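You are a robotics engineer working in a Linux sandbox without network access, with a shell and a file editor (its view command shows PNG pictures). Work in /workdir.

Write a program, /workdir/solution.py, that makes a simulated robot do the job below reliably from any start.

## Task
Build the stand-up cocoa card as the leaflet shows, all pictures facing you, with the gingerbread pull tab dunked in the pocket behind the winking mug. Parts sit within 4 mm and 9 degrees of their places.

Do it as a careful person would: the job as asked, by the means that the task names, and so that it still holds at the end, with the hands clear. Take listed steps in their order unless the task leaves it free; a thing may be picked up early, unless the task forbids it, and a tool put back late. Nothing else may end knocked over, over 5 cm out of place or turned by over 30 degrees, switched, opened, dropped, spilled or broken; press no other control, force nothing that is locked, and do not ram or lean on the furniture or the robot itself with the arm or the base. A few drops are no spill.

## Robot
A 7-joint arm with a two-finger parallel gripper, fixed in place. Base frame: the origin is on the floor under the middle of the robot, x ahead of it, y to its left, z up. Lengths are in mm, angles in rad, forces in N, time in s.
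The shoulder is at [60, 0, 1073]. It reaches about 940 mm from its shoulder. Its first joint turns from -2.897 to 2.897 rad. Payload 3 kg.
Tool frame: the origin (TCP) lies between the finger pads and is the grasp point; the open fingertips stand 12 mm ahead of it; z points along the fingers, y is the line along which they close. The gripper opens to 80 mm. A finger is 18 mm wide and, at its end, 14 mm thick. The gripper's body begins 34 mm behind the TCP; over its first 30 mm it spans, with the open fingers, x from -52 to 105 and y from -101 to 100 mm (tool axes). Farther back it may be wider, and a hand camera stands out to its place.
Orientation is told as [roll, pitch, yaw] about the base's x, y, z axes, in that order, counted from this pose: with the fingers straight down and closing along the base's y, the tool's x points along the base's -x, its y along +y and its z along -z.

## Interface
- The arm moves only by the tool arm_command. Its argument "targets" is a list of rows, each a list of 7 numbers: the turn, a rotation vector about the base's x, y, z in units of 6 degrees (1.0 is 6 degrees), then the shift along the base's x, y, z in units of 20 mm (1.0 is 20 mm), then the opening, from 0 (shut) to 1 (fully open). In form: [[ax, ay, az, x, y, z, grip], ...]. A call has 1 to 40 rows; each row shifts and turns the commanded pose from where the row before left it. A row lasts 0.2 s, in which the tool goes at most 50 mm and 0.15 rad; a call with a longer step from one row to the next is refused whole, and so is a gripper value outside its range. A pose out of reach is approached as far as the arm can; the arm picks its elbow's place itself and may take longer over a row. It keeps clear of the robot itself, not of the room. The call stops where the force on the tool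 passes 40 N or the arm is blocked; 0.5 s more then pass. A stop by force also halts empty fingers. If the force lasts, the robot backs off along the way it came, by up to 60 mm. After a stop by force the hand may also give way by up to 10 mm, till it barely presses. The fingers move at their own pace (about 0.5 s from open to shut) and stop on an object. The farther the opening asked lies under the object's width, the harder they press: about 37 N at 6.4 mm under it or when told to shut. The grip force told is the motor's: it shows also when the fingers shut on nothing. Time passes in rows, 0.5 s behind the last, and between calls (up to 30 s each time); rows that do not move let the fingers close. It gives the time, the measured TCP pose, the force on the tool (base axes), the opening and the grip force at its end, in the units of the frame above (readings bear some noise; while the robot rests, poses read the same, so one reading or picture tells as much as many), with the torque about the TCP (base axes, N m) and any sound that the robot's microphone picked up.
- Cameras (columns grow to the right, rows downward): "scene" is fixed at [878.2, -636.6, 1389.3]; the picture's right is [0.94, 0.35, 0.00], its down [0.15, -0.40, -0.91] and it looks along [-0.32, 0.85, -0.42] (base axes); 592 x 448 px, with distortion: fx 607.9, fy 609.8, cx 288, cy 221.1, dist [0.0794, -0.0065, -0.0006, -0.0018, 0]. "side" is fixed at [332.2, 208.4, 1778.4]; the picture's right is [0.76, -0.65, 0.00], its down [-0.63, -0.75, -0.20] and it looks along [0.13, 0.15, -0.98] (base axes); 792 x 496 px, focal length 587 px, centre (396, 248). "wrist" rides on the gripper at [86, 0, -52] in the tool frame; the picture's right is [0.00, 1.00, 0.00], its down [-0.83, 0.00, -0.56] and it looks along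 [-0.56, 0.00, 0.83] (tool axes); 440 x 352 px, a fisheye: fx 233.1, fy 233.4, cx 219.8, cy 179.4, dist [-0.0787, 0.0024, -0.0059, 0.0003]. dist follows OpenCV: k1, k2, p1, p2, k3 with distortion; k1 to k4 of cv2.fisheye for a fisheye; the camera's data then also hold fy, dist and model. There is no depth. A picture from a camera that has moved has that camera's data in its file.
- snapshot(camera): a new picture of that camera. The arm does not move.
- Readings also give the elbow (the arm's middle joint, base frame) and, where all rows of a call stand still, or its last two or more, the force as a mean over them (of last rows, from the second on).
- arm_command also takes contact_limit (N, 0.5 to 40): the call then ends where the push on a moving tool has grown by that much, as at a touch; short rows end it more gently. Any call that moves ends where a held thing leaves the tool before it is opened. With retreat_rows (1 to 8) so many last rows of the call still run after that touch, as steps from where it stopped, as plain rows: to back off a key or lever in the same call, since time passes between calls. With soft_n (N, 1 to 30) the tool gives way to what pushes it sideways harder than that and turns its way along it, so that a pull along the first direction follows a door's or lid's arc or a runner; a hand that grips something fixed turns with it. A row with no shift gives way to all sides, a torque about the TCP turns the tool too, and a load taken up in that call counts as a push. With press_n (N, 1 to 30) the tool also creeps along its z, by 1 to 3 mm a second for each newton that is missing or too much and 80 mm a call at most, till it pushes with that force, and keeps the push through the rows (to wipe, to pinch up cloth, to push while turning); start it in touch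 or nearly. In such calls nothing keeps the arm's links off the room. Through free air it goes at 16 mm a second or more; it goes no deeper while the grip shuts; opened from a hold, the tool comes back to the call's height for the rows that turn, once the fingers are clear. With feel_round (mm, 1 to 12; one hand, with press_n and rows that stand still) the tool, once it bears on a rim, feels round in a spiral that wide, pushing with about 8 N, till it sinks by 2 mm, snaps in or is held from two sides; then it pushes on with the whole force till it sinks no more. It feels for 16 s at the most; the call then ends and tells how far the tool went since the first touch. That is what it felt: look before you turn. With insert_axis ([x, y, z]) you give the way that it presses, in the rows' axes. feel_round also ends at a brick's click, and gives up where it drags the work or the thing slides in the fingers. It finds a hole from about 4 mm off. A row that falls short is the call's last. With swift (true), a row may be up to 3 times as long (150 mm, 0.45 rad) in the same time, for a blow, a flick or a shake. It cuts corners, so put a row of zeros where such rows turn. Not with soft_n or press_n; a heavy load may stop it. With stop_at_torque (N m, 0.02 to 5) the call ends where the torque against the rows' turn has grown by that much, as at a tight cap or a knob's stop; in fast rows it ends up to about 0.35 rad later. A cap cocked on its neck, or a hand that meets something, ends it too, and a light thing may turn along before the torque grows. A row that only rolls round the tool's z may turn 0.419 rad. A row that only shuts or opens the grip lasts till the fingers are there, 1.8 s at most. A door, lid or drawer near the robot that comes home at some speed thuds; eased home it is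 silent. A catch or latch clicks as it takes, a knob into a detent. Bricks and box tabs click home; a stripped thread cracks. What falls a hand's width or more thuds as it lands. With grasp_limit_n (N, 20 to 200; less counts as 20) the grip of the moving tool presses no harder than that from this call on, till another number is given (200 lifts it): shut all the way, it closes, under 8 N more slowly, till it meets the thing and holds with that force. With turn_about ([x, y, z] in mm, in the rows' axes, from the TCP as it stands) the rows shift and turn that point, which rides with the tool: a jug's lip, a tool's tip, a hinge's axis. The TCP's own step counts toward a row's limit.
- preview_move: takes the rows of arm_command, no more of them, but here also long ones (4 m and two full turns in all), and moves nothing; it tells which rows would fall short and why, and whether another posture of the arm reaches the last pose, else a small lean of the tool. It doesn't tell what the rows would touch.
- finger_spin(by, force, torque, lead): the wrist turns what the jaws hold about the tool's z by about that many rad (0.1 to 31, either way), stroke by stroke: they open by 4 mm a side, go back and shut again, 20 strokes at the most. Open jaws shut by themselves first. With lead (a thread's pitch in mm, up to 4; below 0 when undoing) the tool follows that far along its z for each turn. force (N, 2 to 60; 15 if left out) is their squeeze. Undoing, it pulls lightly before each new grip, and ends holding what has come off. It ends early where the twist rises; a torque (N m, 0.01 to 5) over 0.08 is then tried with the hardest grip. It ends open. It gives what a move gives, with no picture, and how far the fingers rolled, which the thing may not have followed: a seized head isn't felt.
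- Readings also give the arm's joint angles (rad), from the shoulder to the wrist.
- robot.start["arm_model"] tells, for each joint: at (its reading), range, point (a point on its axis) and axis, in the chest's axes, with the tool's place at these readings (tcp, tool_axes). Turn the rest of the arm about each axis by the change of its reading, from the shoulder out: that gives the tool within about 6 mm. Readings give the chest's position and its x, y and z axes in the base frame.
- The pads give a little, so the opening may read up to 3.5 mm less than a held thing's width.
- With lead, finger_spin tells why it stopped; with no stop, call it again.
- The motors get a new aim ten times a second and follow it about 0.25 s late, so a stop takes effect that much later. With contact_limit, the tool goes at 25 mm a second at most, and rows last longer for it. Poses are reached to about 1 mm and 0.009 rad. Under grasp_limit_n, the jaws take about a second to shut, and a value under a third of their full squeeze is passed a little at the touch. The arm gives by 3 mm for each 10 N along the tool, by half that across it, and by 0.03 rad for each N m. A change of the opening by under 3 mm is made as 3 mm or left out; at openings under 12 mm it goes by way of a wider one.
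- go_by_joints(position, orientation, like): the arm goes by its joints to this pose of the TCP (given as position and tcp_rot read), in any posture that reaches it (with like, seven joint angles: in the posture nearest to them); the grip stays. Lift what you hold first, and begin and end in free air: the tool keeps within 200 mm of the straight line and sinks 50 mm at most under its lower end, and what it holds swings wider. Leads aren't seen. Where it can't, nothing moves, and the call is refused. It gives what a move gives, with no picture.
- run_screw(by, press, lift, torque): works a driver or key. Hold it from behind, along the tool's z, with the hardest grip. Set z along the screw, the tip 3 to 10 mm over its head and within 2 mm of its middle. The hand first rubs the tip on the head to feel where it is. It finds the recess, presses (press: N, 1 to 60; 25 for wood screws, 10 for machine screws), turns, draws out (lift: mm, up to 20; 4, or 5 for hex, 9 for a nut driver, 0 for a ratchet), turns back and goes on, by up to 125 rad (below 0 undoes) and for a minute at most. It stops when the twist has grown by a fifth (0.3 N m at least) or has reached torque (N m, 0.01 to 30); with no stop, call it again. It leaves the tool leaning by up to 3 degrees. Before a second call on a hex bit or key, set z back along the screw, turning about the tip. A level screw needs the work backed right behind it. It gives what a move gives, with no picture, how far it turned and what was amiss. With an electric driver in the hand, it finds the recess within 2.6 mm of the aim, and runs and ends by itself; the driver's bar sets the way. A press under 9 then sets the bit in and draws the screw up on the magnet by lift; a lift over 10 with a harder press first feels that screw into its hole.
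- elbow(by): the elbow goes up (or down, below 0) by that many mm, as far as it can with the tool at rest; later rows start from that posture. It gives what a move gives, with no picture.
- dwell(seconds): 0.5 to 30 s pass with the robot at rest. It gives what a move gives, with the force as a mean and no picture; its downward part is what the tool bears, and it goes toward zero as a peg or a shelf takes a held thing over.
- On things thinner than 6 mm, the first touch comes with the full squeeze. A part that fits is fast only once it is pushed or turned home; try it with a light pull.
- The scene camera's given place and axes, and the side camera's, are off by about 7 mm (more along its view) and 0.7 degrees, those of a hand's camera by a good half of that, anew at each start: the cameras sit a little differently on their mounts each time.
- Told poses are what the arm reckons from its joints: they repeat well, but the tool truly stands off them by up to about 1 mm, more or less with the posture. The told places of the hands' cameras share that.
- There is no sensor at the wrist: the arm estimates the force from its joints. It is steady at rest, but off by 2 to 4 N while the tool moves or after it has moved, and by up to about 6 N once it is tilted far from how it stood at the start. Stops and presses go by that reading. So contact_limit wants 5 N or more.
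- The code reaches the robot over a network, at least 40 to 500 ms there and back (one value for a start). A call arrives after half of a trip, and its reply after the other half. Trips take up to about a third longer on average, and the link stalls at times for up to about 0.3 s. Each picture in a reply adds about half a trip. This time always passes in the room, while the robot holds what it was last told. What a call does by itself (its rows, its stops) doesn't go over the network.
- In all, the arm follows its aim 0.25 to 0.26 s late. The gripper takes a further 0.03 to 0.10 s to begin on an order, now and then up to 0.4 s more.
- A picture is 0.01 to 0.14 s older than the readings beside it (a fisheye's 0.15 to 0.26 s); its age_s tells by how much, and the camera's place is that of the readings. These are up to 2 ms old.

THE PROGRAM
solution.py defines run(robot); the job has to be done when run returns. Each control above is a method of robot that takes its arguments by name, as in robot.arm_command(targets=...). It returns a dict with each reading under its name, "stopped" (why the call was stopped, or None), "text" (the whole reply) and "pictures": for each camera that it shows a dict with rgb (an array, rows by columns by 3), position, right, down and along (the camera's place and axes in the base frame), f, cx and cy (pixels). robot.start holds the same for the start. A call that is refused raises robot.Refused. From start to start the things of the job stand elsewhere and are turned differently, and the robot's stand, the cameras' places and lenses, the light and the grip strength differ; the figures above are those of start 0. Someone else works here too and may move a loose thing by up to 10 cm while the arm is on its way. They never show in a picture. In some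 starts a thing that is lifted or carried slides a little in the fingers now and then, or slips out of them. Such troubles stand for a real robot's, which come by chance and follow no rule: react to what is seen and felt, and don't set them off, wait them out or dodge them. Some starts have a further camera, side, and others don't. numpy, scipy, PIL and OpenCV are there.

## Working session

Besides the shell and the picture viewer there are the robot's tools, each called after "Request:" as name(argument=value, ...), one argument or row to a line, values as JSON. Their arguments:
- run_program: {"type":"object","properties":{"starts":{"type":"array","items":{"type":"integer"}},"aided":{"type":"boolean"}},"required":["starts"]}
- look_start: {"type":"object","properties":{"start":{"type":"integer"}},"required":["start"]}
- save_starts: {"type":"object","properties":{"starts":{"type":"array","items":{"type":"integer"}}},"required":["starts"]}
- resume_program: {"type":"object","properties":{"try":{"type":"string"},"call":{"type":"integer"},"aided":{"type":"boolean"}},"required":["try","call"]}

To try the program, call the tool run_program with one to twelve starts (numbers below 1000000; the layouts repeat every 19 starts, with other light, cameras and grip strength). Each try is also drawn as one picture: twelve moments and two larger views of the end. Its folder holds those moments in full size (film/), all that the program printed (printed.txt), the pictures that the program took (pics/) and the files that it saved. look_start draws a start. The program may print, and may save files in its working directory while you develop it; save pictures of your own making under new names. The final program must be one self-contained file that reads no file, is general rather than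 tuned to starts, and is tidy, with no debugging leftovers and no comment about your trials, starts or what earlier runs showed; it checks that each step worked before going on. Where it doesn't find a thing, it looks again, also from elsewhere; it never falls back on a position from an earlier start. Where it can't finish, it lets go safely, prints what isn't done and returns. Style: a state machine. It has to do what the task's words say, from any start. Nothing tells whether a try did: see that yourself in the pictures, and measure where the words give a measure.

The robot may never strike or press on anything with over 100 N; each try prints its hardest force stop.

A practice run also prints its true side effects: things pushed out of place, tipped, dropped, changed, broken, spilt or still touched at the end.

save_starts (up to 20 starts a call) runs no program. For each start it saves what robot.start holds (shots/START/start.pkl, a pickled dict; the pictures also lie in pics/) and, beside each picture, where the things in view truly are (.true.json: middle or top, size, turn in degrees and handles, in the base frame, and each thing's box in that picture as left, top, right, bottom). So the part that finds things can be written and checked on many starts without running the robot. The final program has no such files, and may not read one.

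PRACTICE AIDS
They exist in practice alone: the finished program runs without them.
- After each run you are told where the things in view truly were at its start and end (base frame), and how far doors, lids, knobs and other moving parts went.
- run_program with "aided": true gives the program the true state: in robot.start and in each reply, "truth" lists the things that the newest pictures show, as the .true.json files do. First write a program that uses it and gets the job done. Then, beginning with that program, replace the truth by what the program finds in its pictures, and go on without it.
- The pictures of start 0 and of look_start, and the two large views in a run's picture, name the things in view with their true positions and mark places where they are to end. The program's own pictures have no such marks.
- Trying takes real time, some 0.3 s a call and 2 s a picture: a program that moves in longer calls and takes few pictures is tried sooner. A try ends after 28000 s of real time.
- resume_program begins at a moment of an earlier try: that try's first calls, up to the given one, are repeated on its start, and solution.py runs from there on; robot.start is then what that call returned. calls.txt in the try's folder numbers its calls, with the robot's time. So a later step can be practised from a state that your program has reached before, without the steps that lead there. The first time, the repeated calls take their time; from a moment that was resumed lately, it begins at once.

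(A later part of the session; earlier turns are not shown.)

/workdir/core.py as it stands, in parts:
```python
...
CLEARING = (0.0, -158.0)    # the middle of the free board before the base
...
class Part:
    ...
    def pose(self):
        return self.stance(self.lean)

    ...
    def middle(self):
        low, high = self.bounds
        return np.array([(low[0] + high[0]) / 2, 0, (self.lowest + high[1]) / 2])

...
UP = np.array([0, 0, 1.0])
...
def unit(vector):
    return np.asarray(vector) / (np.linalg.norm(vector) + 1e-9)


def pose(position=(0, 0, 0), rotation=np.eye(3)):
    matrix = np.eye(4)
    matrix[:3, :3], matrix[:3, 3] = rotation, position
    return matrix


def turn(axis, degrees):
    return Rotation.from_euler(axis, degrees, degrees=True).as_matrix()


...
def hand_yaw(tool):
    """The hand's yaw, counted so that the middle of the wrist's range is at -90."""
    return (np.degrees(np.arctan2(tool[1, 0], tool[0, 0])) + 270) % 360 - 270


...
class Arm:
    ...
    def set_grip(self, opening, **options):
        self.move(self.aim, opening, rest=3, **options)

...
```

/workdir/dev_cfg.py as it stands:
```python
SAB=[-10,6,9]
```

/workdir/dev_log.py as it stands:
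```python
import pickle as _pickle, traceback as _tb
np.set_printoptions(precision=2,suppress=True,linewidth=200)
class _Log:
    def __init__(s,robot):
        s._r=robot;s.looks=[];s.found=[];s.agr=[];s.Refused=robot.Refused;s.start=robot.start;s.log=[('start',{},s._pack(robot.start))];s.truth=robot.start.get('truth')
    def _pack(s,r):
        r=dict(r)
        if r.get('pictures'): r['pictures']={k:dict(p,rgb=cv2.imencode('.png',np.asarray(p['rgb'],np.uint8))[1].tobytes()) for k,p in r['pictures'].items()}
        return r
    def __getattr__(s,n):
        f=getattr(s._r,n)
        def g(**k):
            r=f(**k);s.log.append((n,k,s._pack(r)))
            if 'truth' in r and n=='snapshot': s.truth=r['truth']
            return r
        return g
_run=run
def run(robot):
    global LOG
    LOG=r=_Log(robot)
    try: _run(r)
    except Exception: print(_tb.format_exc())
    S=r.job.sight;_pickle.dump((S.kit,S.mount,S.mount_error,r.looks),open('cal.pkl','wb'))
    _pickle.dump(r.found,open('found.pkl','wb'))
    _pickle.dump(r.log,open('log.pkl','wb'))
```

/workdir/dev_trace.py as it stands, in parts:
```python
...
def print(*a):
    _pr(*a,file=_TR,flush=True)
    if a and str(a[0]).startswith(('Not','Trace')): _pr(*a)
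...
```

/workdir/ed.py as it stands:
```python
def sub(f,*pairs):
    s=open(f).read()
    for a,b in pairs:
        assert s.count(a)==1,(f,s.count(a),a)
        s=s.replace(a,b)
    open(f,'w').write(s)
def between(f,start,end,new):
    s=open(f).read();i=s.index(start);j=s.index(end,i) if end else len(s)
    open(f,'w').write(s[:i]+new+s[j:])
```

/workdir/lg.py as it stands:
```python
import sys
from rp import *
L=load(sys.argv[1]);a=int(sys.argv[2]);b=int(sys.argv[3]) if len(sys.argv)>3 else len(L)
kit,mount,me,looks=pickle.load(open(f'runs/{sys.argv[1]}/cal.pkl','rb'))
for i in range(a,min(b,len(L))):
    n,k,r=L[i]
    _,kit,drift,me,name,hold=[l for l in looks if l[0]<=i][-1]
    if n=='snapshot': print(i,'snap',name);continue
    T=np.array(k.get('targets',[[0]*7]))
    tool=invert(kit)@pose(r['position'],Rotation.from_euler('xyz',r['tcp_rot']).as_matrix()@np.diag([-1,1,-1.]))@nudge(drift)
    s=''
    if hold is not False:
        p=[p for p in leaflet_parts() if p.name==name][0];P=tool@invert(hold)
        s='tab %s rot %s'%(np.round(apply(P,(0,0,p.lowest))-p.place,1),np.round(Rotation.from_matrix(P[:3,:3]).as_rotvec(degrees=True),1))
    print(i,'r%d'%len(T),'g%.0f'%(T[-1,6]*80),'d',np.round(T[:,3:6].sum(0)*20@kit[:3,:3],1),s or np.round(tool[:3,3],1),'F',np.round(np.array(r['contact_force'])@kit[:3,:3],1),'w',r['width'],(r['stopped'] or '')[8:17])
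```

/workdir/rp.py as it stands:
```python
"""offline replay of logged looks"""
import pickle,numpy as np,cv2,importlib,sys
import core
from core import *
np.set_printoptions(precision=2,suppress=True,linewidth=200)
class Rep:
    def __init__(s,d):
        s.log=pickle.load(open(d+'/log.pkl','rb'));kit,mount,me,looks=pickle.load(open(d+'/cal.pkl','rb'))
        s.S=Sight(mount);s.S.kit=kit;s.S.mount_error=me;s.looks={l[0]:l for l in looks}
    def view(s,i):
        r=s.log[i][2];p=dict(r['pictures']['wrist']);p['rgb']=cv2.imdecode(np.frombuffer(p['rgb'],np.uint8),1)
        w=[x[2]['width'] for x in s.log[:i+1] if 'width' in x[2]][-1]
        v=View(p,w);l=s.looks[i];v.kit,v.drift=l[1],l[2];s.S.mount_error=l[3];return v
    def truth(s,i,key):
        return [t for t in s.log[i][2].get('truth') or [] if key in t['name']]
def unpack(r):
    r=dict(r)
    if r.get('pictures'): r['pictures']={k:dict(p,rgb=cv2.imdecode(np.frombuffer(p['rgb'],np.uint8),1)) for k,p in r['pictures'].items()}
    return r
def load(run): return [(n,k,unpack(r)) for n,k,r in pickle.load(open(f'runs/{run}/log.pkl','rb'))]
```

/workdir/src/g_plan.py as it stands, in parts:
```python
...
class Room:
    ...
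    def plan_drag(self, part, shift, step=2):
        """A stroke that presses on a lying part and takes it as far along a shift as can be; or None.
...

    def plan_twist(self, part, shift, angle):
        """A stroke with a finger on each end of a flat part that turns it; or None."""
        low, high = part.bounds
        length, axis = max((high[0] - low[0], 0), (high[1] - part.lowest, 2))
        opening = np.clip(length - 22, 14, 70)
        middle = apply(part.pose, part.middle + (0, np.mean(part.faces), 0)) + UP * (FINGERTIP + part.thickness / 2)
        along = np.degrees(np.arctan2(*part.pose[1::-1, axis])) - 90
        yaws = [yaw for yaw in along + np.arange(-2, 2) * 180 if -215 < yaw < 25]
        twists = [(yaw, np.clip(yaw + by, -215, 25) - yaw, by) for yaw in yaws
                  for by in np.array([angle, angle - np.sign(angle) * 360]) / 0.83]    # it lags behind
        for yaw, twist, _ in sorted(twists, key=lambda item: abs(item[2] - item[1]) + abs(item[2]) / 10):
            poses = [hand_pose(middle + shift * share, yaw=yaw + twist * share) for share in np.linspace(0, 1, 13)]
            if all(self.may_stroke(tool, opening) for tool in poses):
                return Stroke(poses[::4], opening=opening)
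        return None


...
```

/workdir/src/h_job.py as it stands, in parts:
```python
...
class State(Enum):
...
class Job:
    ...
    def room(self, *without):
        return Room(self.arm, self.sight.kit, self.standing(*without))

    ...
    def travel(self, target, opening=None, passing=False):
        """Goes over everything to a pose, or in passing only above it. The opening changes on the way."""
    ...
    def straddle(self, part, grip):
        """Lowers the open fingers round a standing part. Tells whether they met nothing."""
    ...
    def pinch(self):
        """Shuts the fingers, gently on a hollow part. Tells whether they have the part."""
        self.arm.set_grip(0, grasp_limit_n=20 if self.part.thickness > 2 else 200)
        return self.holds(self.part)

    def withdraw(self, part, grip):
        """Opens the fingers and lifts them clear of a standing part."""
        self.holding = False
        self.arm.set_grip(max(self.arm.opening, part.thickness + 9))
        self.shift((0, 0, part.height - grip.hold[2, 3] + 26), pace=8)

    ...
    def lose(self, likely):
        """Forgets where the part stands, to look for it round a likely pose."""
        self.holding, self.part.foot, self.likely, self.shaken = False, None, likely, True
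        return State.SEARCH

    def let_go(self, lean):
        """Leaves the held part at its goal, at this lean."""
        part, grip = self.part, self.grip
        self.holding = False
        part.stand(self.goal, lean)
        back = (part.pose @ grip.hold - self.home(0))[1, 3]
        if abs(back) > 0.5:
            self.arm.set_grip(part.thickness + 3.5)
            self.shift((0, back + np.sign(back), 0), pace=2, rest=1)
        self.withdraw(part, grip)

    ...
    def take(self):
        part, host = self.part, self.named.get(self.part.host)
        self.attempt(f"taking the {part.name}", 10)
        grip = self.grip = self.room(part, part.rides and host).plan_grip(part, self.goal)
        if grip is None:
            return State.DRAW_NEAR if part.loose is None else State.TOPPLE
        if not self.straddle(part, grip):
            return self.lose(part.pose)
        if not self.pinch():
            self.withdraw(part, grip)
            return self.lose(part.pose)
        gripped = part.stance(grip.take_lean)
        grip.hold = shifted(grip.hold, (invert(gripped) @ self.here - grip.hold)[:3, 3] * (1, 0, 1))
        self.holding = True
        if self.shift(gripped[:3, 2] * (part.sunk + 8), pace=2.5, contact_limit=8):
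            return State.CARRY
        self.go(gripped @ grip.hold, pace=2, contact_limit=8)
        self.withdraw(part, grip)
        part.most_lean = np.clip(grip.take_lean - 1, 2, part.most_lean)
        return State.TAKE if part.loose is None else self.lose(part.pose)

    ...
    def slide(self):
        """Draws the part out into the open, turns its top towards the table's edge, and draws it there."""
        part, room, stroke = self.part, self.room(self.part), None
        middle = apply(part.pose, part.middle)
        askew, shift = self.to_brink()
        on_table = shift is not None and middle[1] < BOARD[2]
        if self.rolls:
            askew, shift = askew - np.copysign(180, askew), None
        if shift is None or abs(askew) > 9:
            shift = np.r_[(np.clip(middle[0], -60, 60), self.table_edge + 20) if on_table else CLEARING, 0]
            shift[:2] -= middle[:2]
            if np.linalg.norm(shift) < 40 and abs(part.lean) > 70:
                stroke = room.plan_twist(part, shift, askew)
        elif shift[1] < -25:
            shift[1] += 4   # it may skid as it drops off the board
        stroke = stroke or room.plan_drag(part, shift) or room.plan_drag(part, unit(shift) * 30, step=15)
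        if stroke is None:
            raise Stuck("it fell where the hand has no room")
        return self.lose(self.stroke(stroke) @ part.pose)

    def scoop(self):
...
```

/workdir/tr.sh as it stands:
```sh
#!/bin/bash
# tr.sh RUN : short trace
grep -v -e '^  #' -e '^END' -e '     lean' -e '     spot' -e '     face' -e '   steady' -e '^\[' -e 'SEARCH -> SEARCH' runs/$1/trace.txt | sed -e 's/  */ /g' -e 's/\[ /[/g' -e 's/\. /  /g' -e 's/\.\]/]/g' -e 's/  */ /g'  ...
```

```bash
cd /workdir && python3 lg.py 052_start3 96 103; python3 - <<'E'
import pickle
L=pickle.load(open('runs/052_start3/log.pkl','rb'))
for i in (97,99,100,101): print(L[i][1].get('targets')[:1],{k:v for k,v in L[i][1].items() if k!='targets'},L[i][2]['text'][:520],'\n')
E
grep -h '! stopped' runs/04[4-9]_*/trace.txt | wc -l;  grep -h 'TAKE -> SEARCH' runs/04[4-9]_*/trace.txt | cut -c1-80
```

```text
96 r9 g17 d [241.4  62.8   0. ] [204.8 -37.2 250.7] F [0.1 2.5 0.9] w 16.9 
97 r7 g17 d [   0.     0.  -185.1] [205.5 -36.7  65.2] F [-0.7  2.4  0.3] w 16.9 
98 snap banner
99 r2 g17 d [-1.2 -1.2 -1.8] [200.5   3.2  64.2] F [-0.1  1.9 -0.3] w 16.9 
100 r6 g17 d [  0.    1.5 -21.9] [200.4   4.8  52.3] F [1.8 1.1 0. ] w 16.9 in row 6:
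101 r2 g17 d [-0.5 -1.9 10.5] [199.3   1.2  61.9] F [ 0.4  1.9 -0.5] w 16.9 
102 r3 g17 d [ 0.   0.  67.9] [199.7   1.8 130.9] F [ 1.   2.5 -2.1] w 16.9 
[[0.0, 0.0, 0.0, 0.0, 0.0, -1.542272243934434, 0.2099065850398866]] {} t: 171.7
position: [856.1, 238.5, 806.1]
tcp_rot: [-0.082, 0.522, 2.248]
contact_force: [1.2, 2.2, 0.3]
wrist_torque: [-0.22, 0.11, -0.05]
width: 16.9
finger_force: 0.0
joint angles: [0.279, 1.241, 0.178, 0.85, -0.805, 0.932, -1.499]
elbow: [369.1, 102.8, 1098.0]
joints allow a turn about the tool's z of: [3.84, -2.094]
chest position: [-0.1, -0.1, 1072.8]
chest axes: [[1.0, 0.0, 0.0], [0.0, 1.0, 0.0], [0.0, 0.0, 1.0]] 

[[-0.000930817271857459, 0.019510866059841796, 0.039060897276236614, -0.08352240135065472, 0.004664862869434216, -0.09234639911625778, 0.2099065850398866]] {} t: 173.1
position: [854.6, 238.9, 804.5]
tcp_rot: [-0.082, 0.522, 2.259]
contact_force: [1.4, 1.3, -0.3]
wrist_torque: [-0.15, 0.13, 0.11]
width: 16.9
finger_force: 0.1
joint angles: [0.276, 1.234, 0.178, 0.869, -0.81, 0.92, -1.497]
elbow: [368.9, 103.3, 1101.0]
joints allow a turn about the tool's z of: [3.84, -2.094]
chest position: [-0.1, -0.1, 1072.8]
chest axes: [[1.0, 0.0, 0.0], [0.0, 1.0, 0.0], [0.0, 0.0, 1.0]] 

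[[0.0, 0.0, 0.0, 0.009596277661633698, 0.00845351799354693, -0.18288674254763462, 0.2099065850398866]] {'contact_limit': 7} t: 175.0
position: [855.7, 240.1, 792.6]
tcp_rot: [-0.091, 0.513, 2.253]
contact_force: [2.0, -0.6, 0.0]
wrist_torque: [0.03, 0.16, -0.04]
width: 16.9
finger_force: 0.1
joint angles: [0.278, 1.267, 0.176, 0.84, -0.803, 0.908, -1.499]
elbow: [368.9, 102.9, 1090.2]
joints allow a turn about the tool's z of: [3.84, -2.094]
chest position: [-0.0, -0.1, 1072.8]
chest axes: [[1.0, 0.0, -0.0001], [0.0, 1.0, 0.0], [0.0001, 0.0, 1.0]]
stopped in row 6: the force on the tool changed by as much as was asked; the commanded pos 

[[-0.06186004434854795, 0.015575153302704045, -0.00970845783529651, -0.0429774146285979, -0.022122396621815456, 0.2620100686385712, 0.2099065850398866]] {} t: 176.1
position: [852.2, 238.5, 802.2]
tcp_rot: [-0.068, 0.529, 2.26]
contact_force: [1.7, 0.9, -0.5]
wrist_torque: [-0.05, 0.18, 0.08]
width: 16.9
finger_force: 0.1
joint angles: [0.284, 1.234, 0.168, 0.873, -0.81, 0.929, -1.492]
elbow: [367.8, 104.0, 1101.1]
joints allow a turn about the tool's z of: [3.84, -2.094]
chest position: [-0.1, -0.1, 1072.8]
chest axes: [[1.0, 0.0, 0.0001], [0.0, 1.0, 0.0], [-0.0001, 0.0, 1.0]] 

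6
! #466 banner TAKE -> SEARCH [   0. -202.   34.]
```

```bash
cd /workdir && python3 - <<'E'
from ed import *
sub('src/h_job.py',
('''        if not self.straddle(part, grip):
            return self.lose(part.pose)
        if not self.pinch():
            self.withdraw(part, grip)
            return self.lose(part.pose)
''','''        if not self.straddle(part, grip):
            return self.missed()
        if not self.pinch():
            self.withdraw(part, grip)
            return self.missed()
'''),
('''    def let_go(self, lean):''','''    def missed(self):
        """The state in which to look anew for a part that the fingers have missed."""
        if self.part.loose is not None:
            return self.lose(self.part.pose)
        return State.CHECK if np.linalg.norm(self.part.foot - self.goal) < 25 else State.SPOT

    def let_go(self, lean):'''),
('''            shift = np.r_[(np.clip(middle[0], -60, 60), self.table_edge + 20) if on_table else CLEARING, 0]
            shift[:2] -= middle[:2]
            if np.linalg.norm(shift) < 40 and abs(part.lean) > 70:
                stroke = room.plan_twist(part, shift, askew)
''','''            place, widest = CLEARING, 70
            if on_table:    # a short part has room to turn between the table's edge and the board
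                inset, widest = (13, 21) if part.height < 60 else (20, 70)
                place = np.clip(middle[0], -60, 60), self.table_edge + inset
            shift = np.r_[place - middle[:2], 0]
            if np.linalg.norm(shift) < 40 and abs(part.lean) > 70:
                stroke = room.plan_twist(part, shift, askew, widest)
'''),
('''        stroke = stroke or room.plan_drag(part, shift) or room.plan_drag(part, unit(shift) * 30, step=15)
        if stroke is None:
''','''        stroke = stroke or room.plan_drag(part, shift)
        if stroke is None and not on_table:
            stroke = room.plan_drag(part, unit(shift) * 30, step=15)
        if stroke is None:
'''))
sub('src/g_plan.py',
('''    def plan_twist(self, part, shift, angle):
        """A stroke with a finger on each end of a flat part that turns it; or None."""''','''    def plan_twist(self, part, shift, angle, widest):
        """A stroke with a finger on each end of a flat part, or the widest opening, that turns it; or None."""'''),
('np.clip(length - 22, 14, 70)','np.clip(length - 22, 14, widest)'))
E
cat > dev_strip.py <<'E'
import random
def _strip():
    def only(s):
        if 'rng' not in LOG.__dict__:
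            LOG.rng=random.Random(int(sum(LOG.start['position'])*10)+SEED);LOG.only=set(PICK(LOG.rng));LOG.pick=set(LOG.only)
        return [p for k,p in enumerate(s.parts) if k in LOG.only and p not in s.placed and p.name not in s.undone]
    Job.waiting=property(only)
    carry=Job.carry
    def c(self):
        k=self.parts.index(self.part)
        if k not in LOG.pick: return carry(self)
        LOG.pick.discard(k);r=LOG.rng;p=self.part
        yaw=r.uniform(-125,-55);tip=r.choice([-1,1])*14
        P=pose((r.uniform(-20,80),-216,-11+9.5+6),turn('z',yaw if hand_yaw(self.here)>-90 else -yaw)@turn('x',tip))
        self.travel(P@self.grip.hold);self.arm.set_grip(70);self.holding=False;self.shift(60*UP)
        print('DROPPED',p.name,'%.0f'%yaw,tip)
        return self.lose(P)
    Job.carry=c
    Job.inspect=lambda s:State.LEAVE
_strip()
E
echo 'SEED=1;PICK=lambda r:[9]+r.sample(range(9),3)' > dev_cfg.py; python3 build.py dev_trace.py dev_log.py dev_cfg.py dev_strip.py
```

```text
(no output)
```

Request:
run_program(
  starts=[7,0,12],
  aided=true,
)

```text
start 7: the program ran to its end; ended at 1151 s after 537 calls; force stops 2, the hardest at 40 N; side effects: none; picture: runs/053_start7/film.png
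truly, at the start (base frame, mm): gingerbread man cutout middle [728.0, 134.0, 764.0], turned -45.0 degrees; tree biscuit cutout middle [701.0, 254.0, 767.0], turned -45.0 degrees; gingerbread girl cutout middle [654.0, 209.0, 766.0], turned -45.0 degrees; candy cane cutout middle [808.0, 147.0, 773.0], turned -45.0 degrees; snowflake cup cutout middle [382.0, 481.0, 770.0], turned -45.0 degrees; marshmallow cup cutout middle [289.0, 573.0, 770.0], turned -45.0 degrees; candy cane cutout middle [689.0, 174.0, 773.0], turned -45.0 degrees; cream topped mug cutout middle [447.0, 529.0, 777.0], turned -45.0 degrees; dotted mug cutout middle [340.0, 636.0, 773.0], turned -45.0 degrees; winking mug cutout middle [398.0, 584.0, 773.0], turned -45.0 degrees; speech bubble cutout middle [774.0, 180.0, 784.0], turned -45.0 degrees; gingerbread pull tab middle [735.0, 216.0, 784.0], turned -45.0 degrees; snowflake backdrop middle [468.0, 652.0, 795.0], turned -45.0 degrees; folded greeting banner middle [810.0, 272.0, 773.0], turned -45.0 degrees; green project board middle [601.0, 417.0, 755.0], turned -45.0 degrees; stepped card base middle [629.0, 445.0, 762.0], turned -45.0 degrees
truly, at the end (base frame, mm): gingerbread man cutout middle [729.0, 135.0, 764.0], turned -45.0 degrees; tree biscuit cutout middle [702.0, 254.0, 767.0], turned -45.0 degrees; gingerbread girl cutout middle [655.0, 209.0, 766.0], turned -45.0 degrees; candy cane cutout middle [809.0, 148.0, 773.0], turned -45.0 degrees; snowflake cup cutout middle [382.0, 481.0, 770.0], turned -45.0 degrees; marshmallow cup cutout middle [635.0, 425.0, 785.0], turned -45.0 degrees; candy cane cutout middle [691.0, 370.0, 788.0], turned -45.0 degrees; cream topped mug cutout middle [582.0, 516.0, 806.0], turned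 -45.0 degrees; dotted mug cutout middle [340.0, 636.0, 773.0], turned -45.0 degrees; winking mug cutout middle [681.0, 423.0, 802.0], turned -45.0 degrees; speech bubble cutout middle [775.0, 181.0, 784.0], turned -45.0 degrees; gingerbread pull tab middle [735.0, 216.0, 784.0], turned -45.0 degrees; snowflake backdrop middle [470.0, 654.0, 795.0], turned -45.0 degrees; folded greeting banner middle [810.0, 273.0, 773.0], turned -45.0 degrees; green project board middle [602.0, 418.0, 755.0], turned -45.0 degrees; stepped card base middle [630.0, 446.0, 762.0], turned -45.0 degrees

start 0: the program ran to its end; ended at 1196 s after 542 calls; force stops 3, the hardest at 40 N; side effects: none; picture: runs/053_start0/film.png
truly, at the start (base frame, mm): gingerbread man cutout middle [622.0, 170.0, 764.0], turned -45.0 degrees; tree biscuit cutout middle [595.0, 289.0, 767.0], turned -45.0 degrees; gingerbread girl cutout middle [548.0, 244.0, 766.0], turned -45.0 degrees; candy cane cutout middle [702.0, 182.0, 773.0], turned -45.0 degrees; snowflake cup cutout middle [275.0, 517.0, 770.0], turned -45.0 degrees; marshmallow cup cutout middle [183.0, 609.0, 770.0], turned -45.0 degrees; candy cane cutout middle [583.0, 209.0, 773.0], turned -45.0 degrees; cream topped mug cutout middle [340.0, 565.0, 777.0], turned -45.0 degrees; dotted mug cutout middle [234.0, 671.0, 773.0], turned -45.0 degrees; winking mug cutout middle [292.0, 619.0, 773.0], turned -45.0 degrees; speech bubble cutout middle [668.0, 216.0, 784.0], turned -45.0 degrees; gingerbread pull tab middle [629.0, 252.0, 784.0], turned -45.0 degrees; snowflake backdrop middle [362.0, 687.0, 795.0], turned -45.0 degrees; folded greeting banner middle [704.0, 308.0, 773.0], turned -45.0 degrees
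truly, at the end (base frame, mm): gingerbread man cutout middle [623.0, 170.0, 764.0], turned -45.0 degrees; tree biscuit cutout middle [496.0, 456.0, 768.0], turned -44.0 degrees; gingerbread girl cutout middle [545.0, 406.0, 767.0], turned -45.0 degrees; candy cane cutout middle [702.0, 183.0, 773.0], turned -45.0 degrees; snowflake cup cutout middle [276.0, 517.0, 770.0], turned -45.0 degrees; marshmallow cup cutout middle [184.0, 609.0, 770.0], turned -45.0 degrees; candy cane cutout middle [583.0, 209.0, 773.0], turned -45.0 degrees; cream topped mug cutout middle [341.0, 565.0, 777.0], turned -45.0 degrees; dotted mug cutout middle [523.0, 502.0, 802.0], turned -45.0 degrees; winking mug cutout middle [575.0, 459.0, 802.0], turned -45.0 degrees; speech bubble cutout middle [669.0, 216.0, 784.0], turned -45.0 degrees; gingerbread pull tab middle [629.0, 251.0, 784.0], turned -45.0 degrees; snowflake backdrop middle [364.0, 690.0, 795.0], turned -45.0 degrees; folded greeting banner middle [704.0, 308.0, 773.0], turned -45.0 degrees; green project board middle [495.0, 453.0, 755.0], turned -45.0 degrees; stepped card base middle [524.0, 481.0, 762.0], turned -45.0 degrees

start 12: the program ran to its end; ended at 1979 s after 900 calls; force stops 3, the hardest at 40 N; side effects: sc mug red on the floor; picture: runs/053_start12/film.png
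truly, at the start (base frame, mm): gingerbread man cutout middle [622.0, 99.0, 764.0], turned -45.0 degrees; tree biscuit cutout middle [595.0, 218.0, 767.0], turned -45.0 degrees; gingerbread girl cutout middle [548.0, 173.0, 766.0], turned -45.0 degrees; candy cane cutout middle [702.0, 111.0, 773.0], turned -45.0 degrees; snowflake cup cutout middle [275.0, 446.0, 770.0], turned -45.0 degrees; marshmallow cup cutout middle [183.0, 538.0, 770.0], turned -45.0 degrees; candy cane cutout middle [583.0, 138.0, 773.0], turned -45.0 degrees; cream topped mug cutout middle [340.0, 494.0, 777.0], turned -45.0 degrees; dotted mug cutout middle [234.0, 600.0, 773.0], turned -45.0 degrees; winking mug cutout middle [292.0, 549.0, 773.0], turned -45.0 degrees; speech bubble cutout middle [668.0, 145.0, 784.0], turned -45.0 degrees; gingerbread pull tab middle [629.0, 181.0, 784.0], turned -45.0 degrees; snowflake backdrop middle [362.0, 617.0, 795.0], turned -45.0 degrees; folded greeting banner middle [704.0, 237.0, 773.0], turned -45.0 degrees
truly, at the end (base frame, mm): gingerbread man cutout middle [444.0, 435.0, 765.0], turned -45.0 degrees; tree biscuit cutout middle [595.0, 219.0, 767.0], turned -45.0 degrees; gingerbread girl cutout middle [549.0, 174.0, 766.0], turned -45.0 degrees; candy cane cutout middle [702.0, 112.0, 773.0], turned -45.0 degrees; snowflake cup cutout middle [480.0, 437.0, 785.0], turned -45.0 degrees; marshmallow cup cutout middle [184.0, 538.0, 770.0], turned -45.0 degrees; candy cane cutout middle [584.0, 139.0, 773.0], turned -45.0 degrees; cream topped mug cutout middle [474.0, 481.0, 806.0], turned -45.0 degrees; dotted mug cutout middle [234.0, 600.0, 773.0], turned -45.0 degrees; winking mug cutout middle [287.0, -107.0, 4.0], turned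 -8.0 degrees; speech bubble cutout middle [669.0, 145.0, 784.0], turned -45.0 degrees; gingerbread pull tab middle [629.0, 180.0, 784.0], turned -45.0 degrees; snowflake backdrop middle [367.0, 622.0, 795.0], turned -45.0 degrees; folded greeting banner middle [704.0, 237.0, 773.0], turned -45.0 degrees; stepped card base middle [522.0, 410.0, 762.0], turned -45.0 degrees; stand-up cocoa card leaflet middle [718.0, 600.0, 863.0], turned -49.0 degrees
Not done: the winking mug (the arm couldn't go on safely).
```

```bash
cd /workdir && for d in runs/053_*; do echo "== $d"; ./tr.sh ${d#runs/} | grep -v -e '^ push' -e '^ feel' -e TOOK | cut -c1-135; done
```

```text
== runs/053_start0
DROPPED tree biscuit -120 -14
! #47 tree biscuit CARRY -> SEARCH [55 -220 95]
FOUND #56 2.05 [62 -227 -9] up [0.88 -0.48 0.03] [0.7 -0.1 -0.7] yaw -119 tilt 90
STROKE press at [62 -227 3] by [-2 1 0] twist -74 yaw -119 lean 0
FOUND #75 1.75 [59 -226 -9] up [0.05 -1 0.03] [2.2 -0 -0.8] yaw -177 tilt 90
STROKE press at [57 -218 4] by [43 -6 -0] twist 0 yaw -90 lean 15
FOUND #95 1.67 [97 -230 -9] up [0.07 -1 0.04] [-0.8 0.7 -0.7] yaw -176 tilt 90
STROKE press at [97 -215 4] by [2 -3 0] twist 0 yaw -90 lean 15
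FOUND #112 1.43 [98 -233 -9] up [0.06 -1 0.01] [1.8 -0 -0.7] yaw -176 tilt 90
! #112 tree biscuit SEARCH -> SCOOP [120 -214 105]
SCOOPED [-0.8 0 31.8] [-0.06 0 -1 ] w 1.6
DROPPED gingerbread girl -91 -14
! #154 gingerbread girl CARRY -> SEARCH [43 -215 96]
FOUND #163 2.04 [52 -213 -9] up [1 0.08 0.01] [1.6 -0.8 -0.6] yaw -84 tilt 90
STROKE press at [48 -210 5] by [0 -13 0] twist 0 yaw -90 lean 24
FOUND #182 1.98 [53 -225 -10] up [1 0.06 0.02] [1.7 -0.8 -0.3] yaw -85 tilt 90
! stopped #194  passed its limit at 40 N 
STROKE press at [53 -225 3] by [0 -1 0] twist -113 yaw -87 lean 0
FOUND #204 1.62 [54 -226 -9] up [0.46 -0.89 0.03] [1.6 -1.1 -0.4] yaw -151 tilt 90
STROKE press at [54 -226 3] by [0 0 0] twist -33 yaw -152 lean 0
FOUND #224 1.59 [53 -225 -9] up [0.03 -1 0.03] [2.4 -0.5 -0.4] yaw -177 tilt 90
STROKE press at [52 -215 4] by [50 -8 0] twist 0 yaw -90 lean 15
FOUND #243 1.33 [100 -230 -9] up [-0 -1 0.02] [2.4 -1.1 -0.4] yaw -179 tilt 90
! #243 gingerbread girl SEARCH -> SCOOP [122 -214 102]
SCOOPED [0 0 34.2] [0 -0 -1] w 1.6
DROPPED dotted mug -71 14
! #285 dotted mug CARRY -> SEARCH [21 -221 106]
FOUND #294 2.05 [5 -222 -10] up [-0.96 -0.28 0 ] [-0.1 -0.2 0.6] yaw -71 tilt 90
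STROKE press at [5 -222 2] by [0 -4 0] twist 89 yaw -74 lean 0
FOUND #313 1.79 [0 -224 -10] up [-0.4 -0.92 0 ] [-1.6 0.8 0.6] yaw -23 tilt 90
STROKE press at [0 -224 2] by [0 -2 0] twist 29 yaw -24 lean 0
FOUND #333 1.84 [0 -224 -10] up [-0.07 -1 0 ] [-1 -1 0.6] yaw -2 tilt 90
! stopped #340  passed its limit at 40 N 
STROKE press at [-15 -221 4] by [99 -4 0] twist 0 yaw -90 lean 15
FOUND #350 1.61 [84 -227 -10] up [-0.01 -1 -0 ] [-1 0.4 0.6] yaw -1 tilt 90
STROKE press at [69 -225 4] by [15 -2 0] twist 0 yaw -90 lean 15
FOUND #370 1.59 [99 -227 -10] up [-0.02 -1 -0 ] [1.8 -1 0.6] yaw -1 tilt 90
! #370 dotted mug SEARCH -> SCOOP [122 -213 117]
! stopped #376  changed by
SCOOPED [-0.4 0 42.1] [-0.02 -0 -1 ] w 1.6
DROPPED winking mug -89 -14
! #410 winking mug CARRY -> SEARCH [88 -214 98]
FOUND #419 2.69 [97 -215 -0] up [0.99 0.14 0.01] [-1.6 1.1 -3.4] yaw -82 tilt 90
STROKE press at [97 -215 12] by [-37 -11 0] twist -118 yaw -82 lean 0
FOUND #438 2.47 [88 -217 -3] up [0.94 -0.34 0.01] [1.4 0.5 -4.1] yaw -111 tilt 90
STROKE press at [110 -213 10] by [-28 -8 0] twist 0 yaw -90 lean 15
FOUND #455 1.99 [60 -226 -3] up [0.94 -0.33 0.01] [-1.3 0.7 -4.1] yaw -110 tilt 90
STROKE press at [60 -226 10] by [-0 0 0] twist -85 yaw -110 lean 0
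FOUND #474 1.87 [59 -226 -3] up [-0.13 -0.99 0.02] [2.7 -0.4 -4.2] yaw 172 tilt 90
! stopped #484  passed its limit at 40 N 
STROKE press at [46 -206 10] by [44 -3 0] twist 0 yaw -90 lean 15
FOUND #494 1.88 [62 -226 -3] up [-0.13 -0.99 0.03] [3 -0.4 -4.2] yaw 173 tilt 90
STROKE press at [49 -206 10] by [41 -3 0] twist 0 yaw -90 lean 15
FOUND #514 1.64 [102 -229 -3] up [-0.13 -0.99 0.02] [-0.1 1.4 -4 ] yaw 173 tilt 90
! #514 winking mug SEARCH -> SCOOP [80 -213 118]
SCOOPED [-0.3 3.1 40.2] [0.13 0 -0.99] w 7.8
== runs/053_start12
DROPPED gingerbread man -86 -14
! #46 gingerbread man CARRY -> SEARCH [58 -214 99]
FOUND #55 1.79 [69 -216 -9] up [1 0.09 -0.01] [-2.6 0.2 -0.9] yaw -86 tilt 90
STROKE press at [69 -211 4] by [-9 -10 -0] twist 0 yaw -90 lean 15
FOUND #75 1.67 [61 -223 -9] up [1 0.08 0.02] [-3.8 0.3 -0.9] yaw -86 tilt 90
! stopped #86  passed its limit at 40 N 
STROKE press at [61 -223 3] by [-1 -3 0] twist -114 yaw -86 lean 0
FOUND #96 1.69 [60 -224 -9] up [0.61 -0.79 0.02] [0.5 1.3 -1 ] yaw -142 tilt 90
STROKE press at [60 -224 3] by [0 -2 0] twist -45 yaw -143 lean 0
FOUND #115 1.71 [62 -224 -9] up [-0.07 -1 0.01] [2.1 1.5 -1.1] yaw 176 tilt 90
STROKE press at [62 -212 4] by [0 -8 0] twist 0 yaw -90 lean 15
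FOUND #133 1.20 [61 -232 -9] up [-0.08 -1 0.02] [2 1.7 -1.1] yaw 176 tilt 90
! #133 gingerbread man SEARCH -> SCOOP [82 -214 100]
SCOOPED [0 0 27.3] [0.09 -0 -1 ] w 1.5
DROPPED snowflake cup -86 -14
! #172 snowflake cup CARRY -> SEARCH [79 -216 101]
FOUND #181 2.51 [91 -218 -9] up [1 0.06 0.01] [-2.9 0.1 -1.3] yaw -86 tilt 90
STROKE press at [109 -209 4] by [-31 -8 0] twist 0 yaw -90 lean 15
FOUND #198 2.32 [62 -225 -9] up [1 0.06 0 ] [-3.2 0.5 -1.2] yaw -86 tilt 90
STROKE press at [62 -225 3] by [-2 -0 0] twist -113 yaw -86 lean 0
FOUND #217 2.14 [59 -223 -9] up [-0.22 -0.98 0.01] [2.6 1.6 -1.3] yaw 168 tilt 90
STROKE press at [59 -223 3] by [0 -3 0] twist 15 yaw -192 lean 0
FOUND #237 1.81 [59 -228 -9] up [0.01 -1 0.02] [1.9 2 -1.4] yaw -179 tilt 90
! #237 snowflake cup SEARCH -> SCOOP [81 -215 111]
SCOOPED [-3.8 0 38.3] [-0.01 -0 -1 ] w 1.5
DROPPED cream topped mug -82 14
! #280 cream topped mug CARRY -> SEARCH [24 -220 112]
FOUND #289 0.91 [8 -220 -10] up [-0.99 -0.13 0 ] [-2.7 0.4 0.3] yaw -82 tilt 90
STROKE press at [8 -210 4] by [-0 -6 0] twist 0 yaw -90 lean -15
FOUND #308 1.42 [8 -224 -10] up [-0.99 -0.11 0 ] [2.5 0.5 0.2] yaw -82 tilt 90
! stopped #316  passed its limit at 40 N 
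STROKE press at [8 -224 2] by [0 -2 0] twist 101 yaw -83 lean 0
FOUND #326 1.58 [8 -223 -10] up [-0.87 -0.5 -0 ] [-1.9 1.2 0.3] yaw -59 tilt 90
STROKE press at [8 -223 2] by [0 -3 0] twist 72 yaw -60 lean 0
FOUND #346 1.44 [15 -227 -10] up [-0.43 -0.9 0 ] [-2.4 0.5 1.3] yaw -23 tilt 88
STROKE press at [15 -227 2] by [0 1 0] twist 31 yaw -25 lean 0
FOUND #369 1.38 [17 -227 -9] up [-0.34 -0.94 0.05] [-1.9 0.1 1.7] yaw -18 tilt 85
STROKE press at [17 -227 3] by [0 1 0] twist 24 yaw -20 lean 0
FOUND #389 1.45 [18 -228 -10] up [-0.3 -0.95 0 ] [-1.3 0.5 2.2] yaw -15 tilt 87
STROKE press at [18 -228 2] by [0 2 0] twist 21 yaw -198 lean 0
FOUND #408 1.37 [18 -228 -10] up [-0.27 -0.96 0 ] [2.3 -0 1.2] yaw -14 tilt 89
STROKE press at [18 -228 2] by [0 2 0] twist 19 yaw -16 lean 0
FOUND #430 1.42 [22 -227 -10] up [-0.15 -0.99 0 ] [-2.8 0.4 1.2] yaw -8 tilt 88
STROKE press at [7 -221 4] by [26 0 0] twist 0 yaw -90 lean 15
FOUND #448 1.25 [31 -228 -9] up [0.11 -0.99 0.06] [-2.4 0.6 0.5] yaw 7 tilt 86
STROKE press at [16 -223 4] by [17 0 0] twist 0 yaw -90 lean 15
FOUND #468 1.24 [33 -229 -10] up [0.17 -0.99 0.03] [2.1 0.2 1.4] yaw 10 tilt 87
STROKE press at [33 -229 3] by [0 3 0] twist -12 yaw 10 lean 0
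FOUND #487 1.30 [34 -228 -9] up [0.15 -0.99 0.04] [-2.1 0.3 2.2] yaw 10 tilt 86
! #487 cream topped mug SEARCH -> SCOOP [10 -212 126]
! #496 cream topped mug SCOOP -> SEARCH [29 -248 124]
FOUND #505 1.32 [34 -228 -10] up [0.14 -0.99 0.03] [1.6 -0.1 2.5] yaw 10 tilt 86
STROKE press at [19 -223 4] by [19 0 -0] twist 0 yaw -90 lean 15
FOUND #522 1.12 [36 -229 -10] up [0.19 -0.98 0.02] [1.4 0.3 0.8] yaw 12 tilt 88
STROKE press at [36 -229 2] by [0 3 0] twist -13 yaw 11 lean 0
FOUND #542 1.36 [35 -229 -10] up [0.15 -0.99 0.01] [-2.3 1.2 2 ] yaw 10 tilt 88
! #542 cream topped mug SEARCH -> SCOOP [19 -213 126]
SCOOPED [-1.6 0 47.8] [0.15 -0 -0.99] w 2.3
DROPPED winking mug -90 -14
! #580 winking mug CARRY -> SEARCH [70 -215 97]
FOUND #589 2.64 [80 -216 -1] up [1 0.03 -0 ] [1.8 1.3 -3.5] yaw -88 tilt 90
! stopped #597  passed its limit at 40 N 
STROKE press at [79 -216 12] by [-20 -9 0] twist -110 yaw -88 lean 0
FOUND #607 2.54 [74 -217 -3] up [0.89 -0.46 0.02] [1.9 0.6 -4.4] yaw -117 tilt 90
STROKE press at [86 -200 10] by [-14 -9 0] twist 0 yaw -90 lean 15
FOUND #625 1.95 [60 -226 -3] up [0.89 -0.46 0.01] [-1.5 2.1 -4.5] yaw -118 tilt 90
STROKE press at [60 -226 10] by [-0 -0 0] twist -75 yaw -117 lean 0
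FOUND #644 1.98 [60 -226 -3] up [-0.16 -0.99 0.02] [3.2 0.4 -4.6] yaw 171 tilt 90
STROKE press at [60 -226 10] by [-0 0 0] twist 11 yaw -9 lean 0
FOUND #663 1.92 [59 -226 -3] up [0.04 -1 0.02] [-0.1 1.1 -4.5] yaw -178 tilt 90
! #663 winking mug SEARCH -> SCOOP [38 -213 118]
! #672 winking mug SCOOP -> SEARCH [58 -275 13]
FOUND #681 2.03 [58 -225 -3] up [0.01 -1 0.02] [3.5 1.2 -4.6] yaw -179 tilt 90
STROKE press at [49 -198 10] by [0 -4 0] twist 0 yaw -90 lean 15
FOUND #698 1.79 [58 -229 -3] up [0.02 -1 0.02] [-0 0.8 -4.6] yaw -179 tilt 90
! #698 winking mug SEARCH -> SCOOP [38 -212 118]
! #705 winking mug SCOOP -> SEARCH [56 -241 70]
FOUND #714 -4.28 [174 -109 90] up [0 -0.91 0.4 ] [26.8 -424.2 -827.3] yaw 37 tilt 90
FOUND #722 -1.45 [-16 -46 45] up [-0.01 -0.62 0.78] [212.4 -486.2 -782.3] yaw 37 tilt 90
FOUND #730 -1.25 [-67 -42 38] up [0.01 -0.63 0.77] [267.2 -491 -774.9] yaw 37 tilt 90
FOUND #739 -1.35 [346 -60 27] up [0.03 -0.54 0.84] [-149.6 -473 -763.7] yaw 37 tilt 90
FOUND #748 -1.19 [-21 46 61] up [0.17 -0.33 0.93] [222.1 -578 -798.3] yaw 37 tilt 90
FOUND #756 0.52 [-197 54 42] up [0.16 -0.33 -0.93] [395.7 -585.4 -779.1] yaw 37 tilt 90
FOUND #765 -0.69 [280 10 28] up [0.03 -0.25 0.97] [-79.8 -542.9 -765.1] yaw 37 tilt 90
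FOUND #774 -0.52 [-337 -69 34] up [0.18 -0.54 0.82] [534 -464 -771.3] yaw 37 tilt 90
FOUND #783 1.12 [-200 88 1] up [0.86 -0.51 0 ] [400.2 -621.8 -737.7] yaw 37 tilt 90
! look astray 787 [np.float64(0.7264150943396226)]
! #787 winking mug SEARCH -> LOCATE [-189 70 131]
! #798 winking mug LOCATE -> SEARCH [-41 -75 229]
! look astray 803 [np.float64(0.7167553191489362)]
! #803 winking mug SEARCH -> LOCATE [-189 70 131]
! #814 winking mug LOCATE -> SEARCH [-47 -69 229]
! look astray 819 [np.float64(0.7137203166226913)]
! #819 winking mug SEARCH -> LOCATE [-189 69 132]
! #830 winking mug LOCATE -> SEARCH [-43 -74 229]
! look astray 835 [np.float64(0.7164179104477612)]
! #835 winking mug SEARCH -> LOCATE [-192 70 130]
! #846 winking mug LOCATE -> SEARCH [-51 -67 229]
! look astray 851 [np.float64(0.7085561497326203)]
! #851 winking mug SEARCH -> LOCATE [-191 70 131]
! #862 winking mug LOCATE -> SEARCH [-44 -75 229]
! look astray 867 [np.float64(0.7133243606998654)]
! #867 winking mug SEARCH -> LOCATE [-191 70 131]
! #878 winking mug LOCATE -> SEARCH [-50 -68 229]
! look astray 883 [np.float64(0.7370572207084468)]
! #883 winking mug SEARCH -> LOCATE [-190 72 132]
! #894 winking mug LOCATE -> SEARCH [-43 -73 229]
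! look astray 899 [np.float64(0.7144790257104194)]
! #899 winking mug SEARCH -> LOCATE [-190 71 132]
! #899 winking mug LOCATE -> HALT [-190 71 132]
Not done: the winking mug (the arm couldn't go on safely).
== runs/053_start7
DROPPED marshmallow cup -89 -14
! #46 marshmallow cup CARRY -> SEARCH [12 -216 100]
FOUND #55 2.80 [25 -216 -3] up [1 0.08 0.04] [-1.3 -0.6 -0.8] yaw -85 tilt 89
STROKE press at [35 -194 13] by [0 -10 0] twist 0 yaw -90 lean 0
FOUND #72 2.47 [25 -218 -9] up [1 0.07 0.01] [1.5 -2.3 -1 ] yaw -85 tilt 90
STROKE press at [33 -208 4] by [0 -7 0] twist 0 yaw -90 lean -15
FOUND #92 2.46 [27 -224 -9] up [1 0.08 0 ] [0.7 -1.7 -1 ] yaw -85 tilt 90
! stopped #99  passed its limit at 40 N 
STROKE press at [27 -224 3] by [0 -1 0] twist -114 yaw -85 lean 0
FOUND #109 2.46 [25 -224 -9] up [0.9 -0.43 0.02] [0.5 -1.1 -0.9] yaw -115 tilt 90
STROKE press at [25 -224 3] by [0 -1 0] twist -78 yaw -115 lean 0
FOUND #128 2.24 [25 -223 -9] up [0.09 -1 0.02] [1 -0.8 -0.8] yaw -175 tilt 90
STROKE press at [24 -211 4] by [0 -6 0] twist 0 yaw -90 lean -15
FOUND #144 1.99 [25 -228 -9] up [0.08 -1 0.02] [1.5 -0.6 -0.8] yaw -175 tilt 90
! #144 marshmallow cup SEARCH -> SCOOP [48 -214 111]
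SCOOPED [-3.8 0 41.6] [-0.08 0 -1 ] w 1.2
DROPPED right candy cane -84 -14
! #185 right candy cane CARRY -> SEARCH [43 -215 107]
FOUND #194 2.30 [52 -214 -9] up [0.94 0.35 0.02] [-1.8 0.2 -0.8] yaw -70 tilt 90
STROKE press at [70 -209 4] by [0 -12 0] twist 0 yaw -90 lean -15
FOUND #211 2.52 [53 -224 -9] up [0.94 0.35 0.01] [-1.4 -0.6 -0.9] yaw -69 tilt 90
STROKE press at [53 -224 3] by [0 -2 0] twist -133 yaw -69 lean 0
FOUND #231 1.11 [46 -224 -8] up [0.26 -0.96 0.07] [1.8 -1 -0.7] yaw -165 tilt 88
STROKE press at [46 -224 4] by [0 -3 0] twist -18 yaw 15 lean 0
FOUND #250 1.22 [45 -228 -9] up [0.03 -1 0.02] [-0.8 0.8 -0.9] yaw -178 tilt 90
! #250 right candy cane SEARCH -> SCOOP [28 -212 119]
SCOOPED [-5 0 43] [-0.04 -0 -1 ] w 1.6
DROPPED cream topped mug -121 -14
! #292 cream topped mug CARRY -> SEARCH [17 -224 112]
FOUND #301 1.92 [29 -230 -9] up [0.79 -0.61 0.04] [0.5 -1.8 -0.9] yaw -128 tilt 90
STROKE press at [29 -230 3] by [0 3 0] twist -63 yaw -128 lean 0
FOUND #321 1.73 [27 -228 -6] up [0.25 -0.96 0.13] [1.1 -0.9 -0.5] yaw -166 tilt 85
STROKE press at [27 -228 6] by [0 2 0] twist -17 yaw -166 lean 0
FOUND #343 1.75 [26 -228 -7] up [0.19 -0.98 0.11] [1.2 -0.7 -1.1] yaw -169 tilt 86
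STROKE press at [26 -228 5] by [0 2 0] twist -13 yaw 11 lean 0
FOUND #361 1.71 [24 -228 -7] up [0.12 -0.99 0.11] [-0.8 0.4 -0.9] yaw -173 tilt 86
! #361 cream topped mug SEARCH -> SCOOP [6 -213 127]
SCOOPED [-1.6 0 48.4] [-0.12 0 -0.99] w 2.4
DROPPED winking mug -81 14
! #404 winking mug CARRY -> SEARCH [-16 -217 99]
FOUND #413 1.49 [-35 -220 -10] up [-0.98 -0.19 0.01] [-2 0.5 3.4] yaw -80 tilt 90
STROKE press at [-40 -199 10] by [0 -7 0] twist 0 yaw -90 lean 15
FOUND #431 1.52 [-35 -221 -10] up [-0.99 -0.14 0 ] [1.3 -1.6 3.3] yaw -81 tilt 90
STROKE press at [-35 -221 8] by [0 -6 0] twist 99 yaw -82 lean 0
FOUND #451 1.25 [-27 -226 -10] up [-0.31 -0.95 0.03] [-1.6 -0.9 2.7] yaw -19 tilt 90
! stopped #459  passed its limit at 40 N 
STROKE press at [-27 -226 9] by [0 -1 0] twist 22 yaw -18 lean 0
FOUND #469 1.21 [-27 -227 -10] up [-0.33 -0.94 0.03] [-1.3 -0.8 2.5] yaw -18 tilt 90
STROKE press at [-27 -227 9] by [0 0 0] twist 23 yaw -19 lean 0
FOUND #489 1.06 [-27 -224 -10] up [0.08 -1 0 ] [-1.9 -1.9 3.4] yaw 4 tilt 90
STROKE press at [-34 -206 10] by [25 -6 0] twist 0 yaw -90 lean 15
FOUND #509 1.06 [-4 -228 -9] up [0.06 -1 0.04] [0.9 -3.7 2.4] yaw 4 tilt 90
! #509 winking mug SEARCH -> SCOOP [18 -214 118]
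SCOOPED [-0.3 3.1 45.8] [0.06 0 -1 ] w 8.0
```

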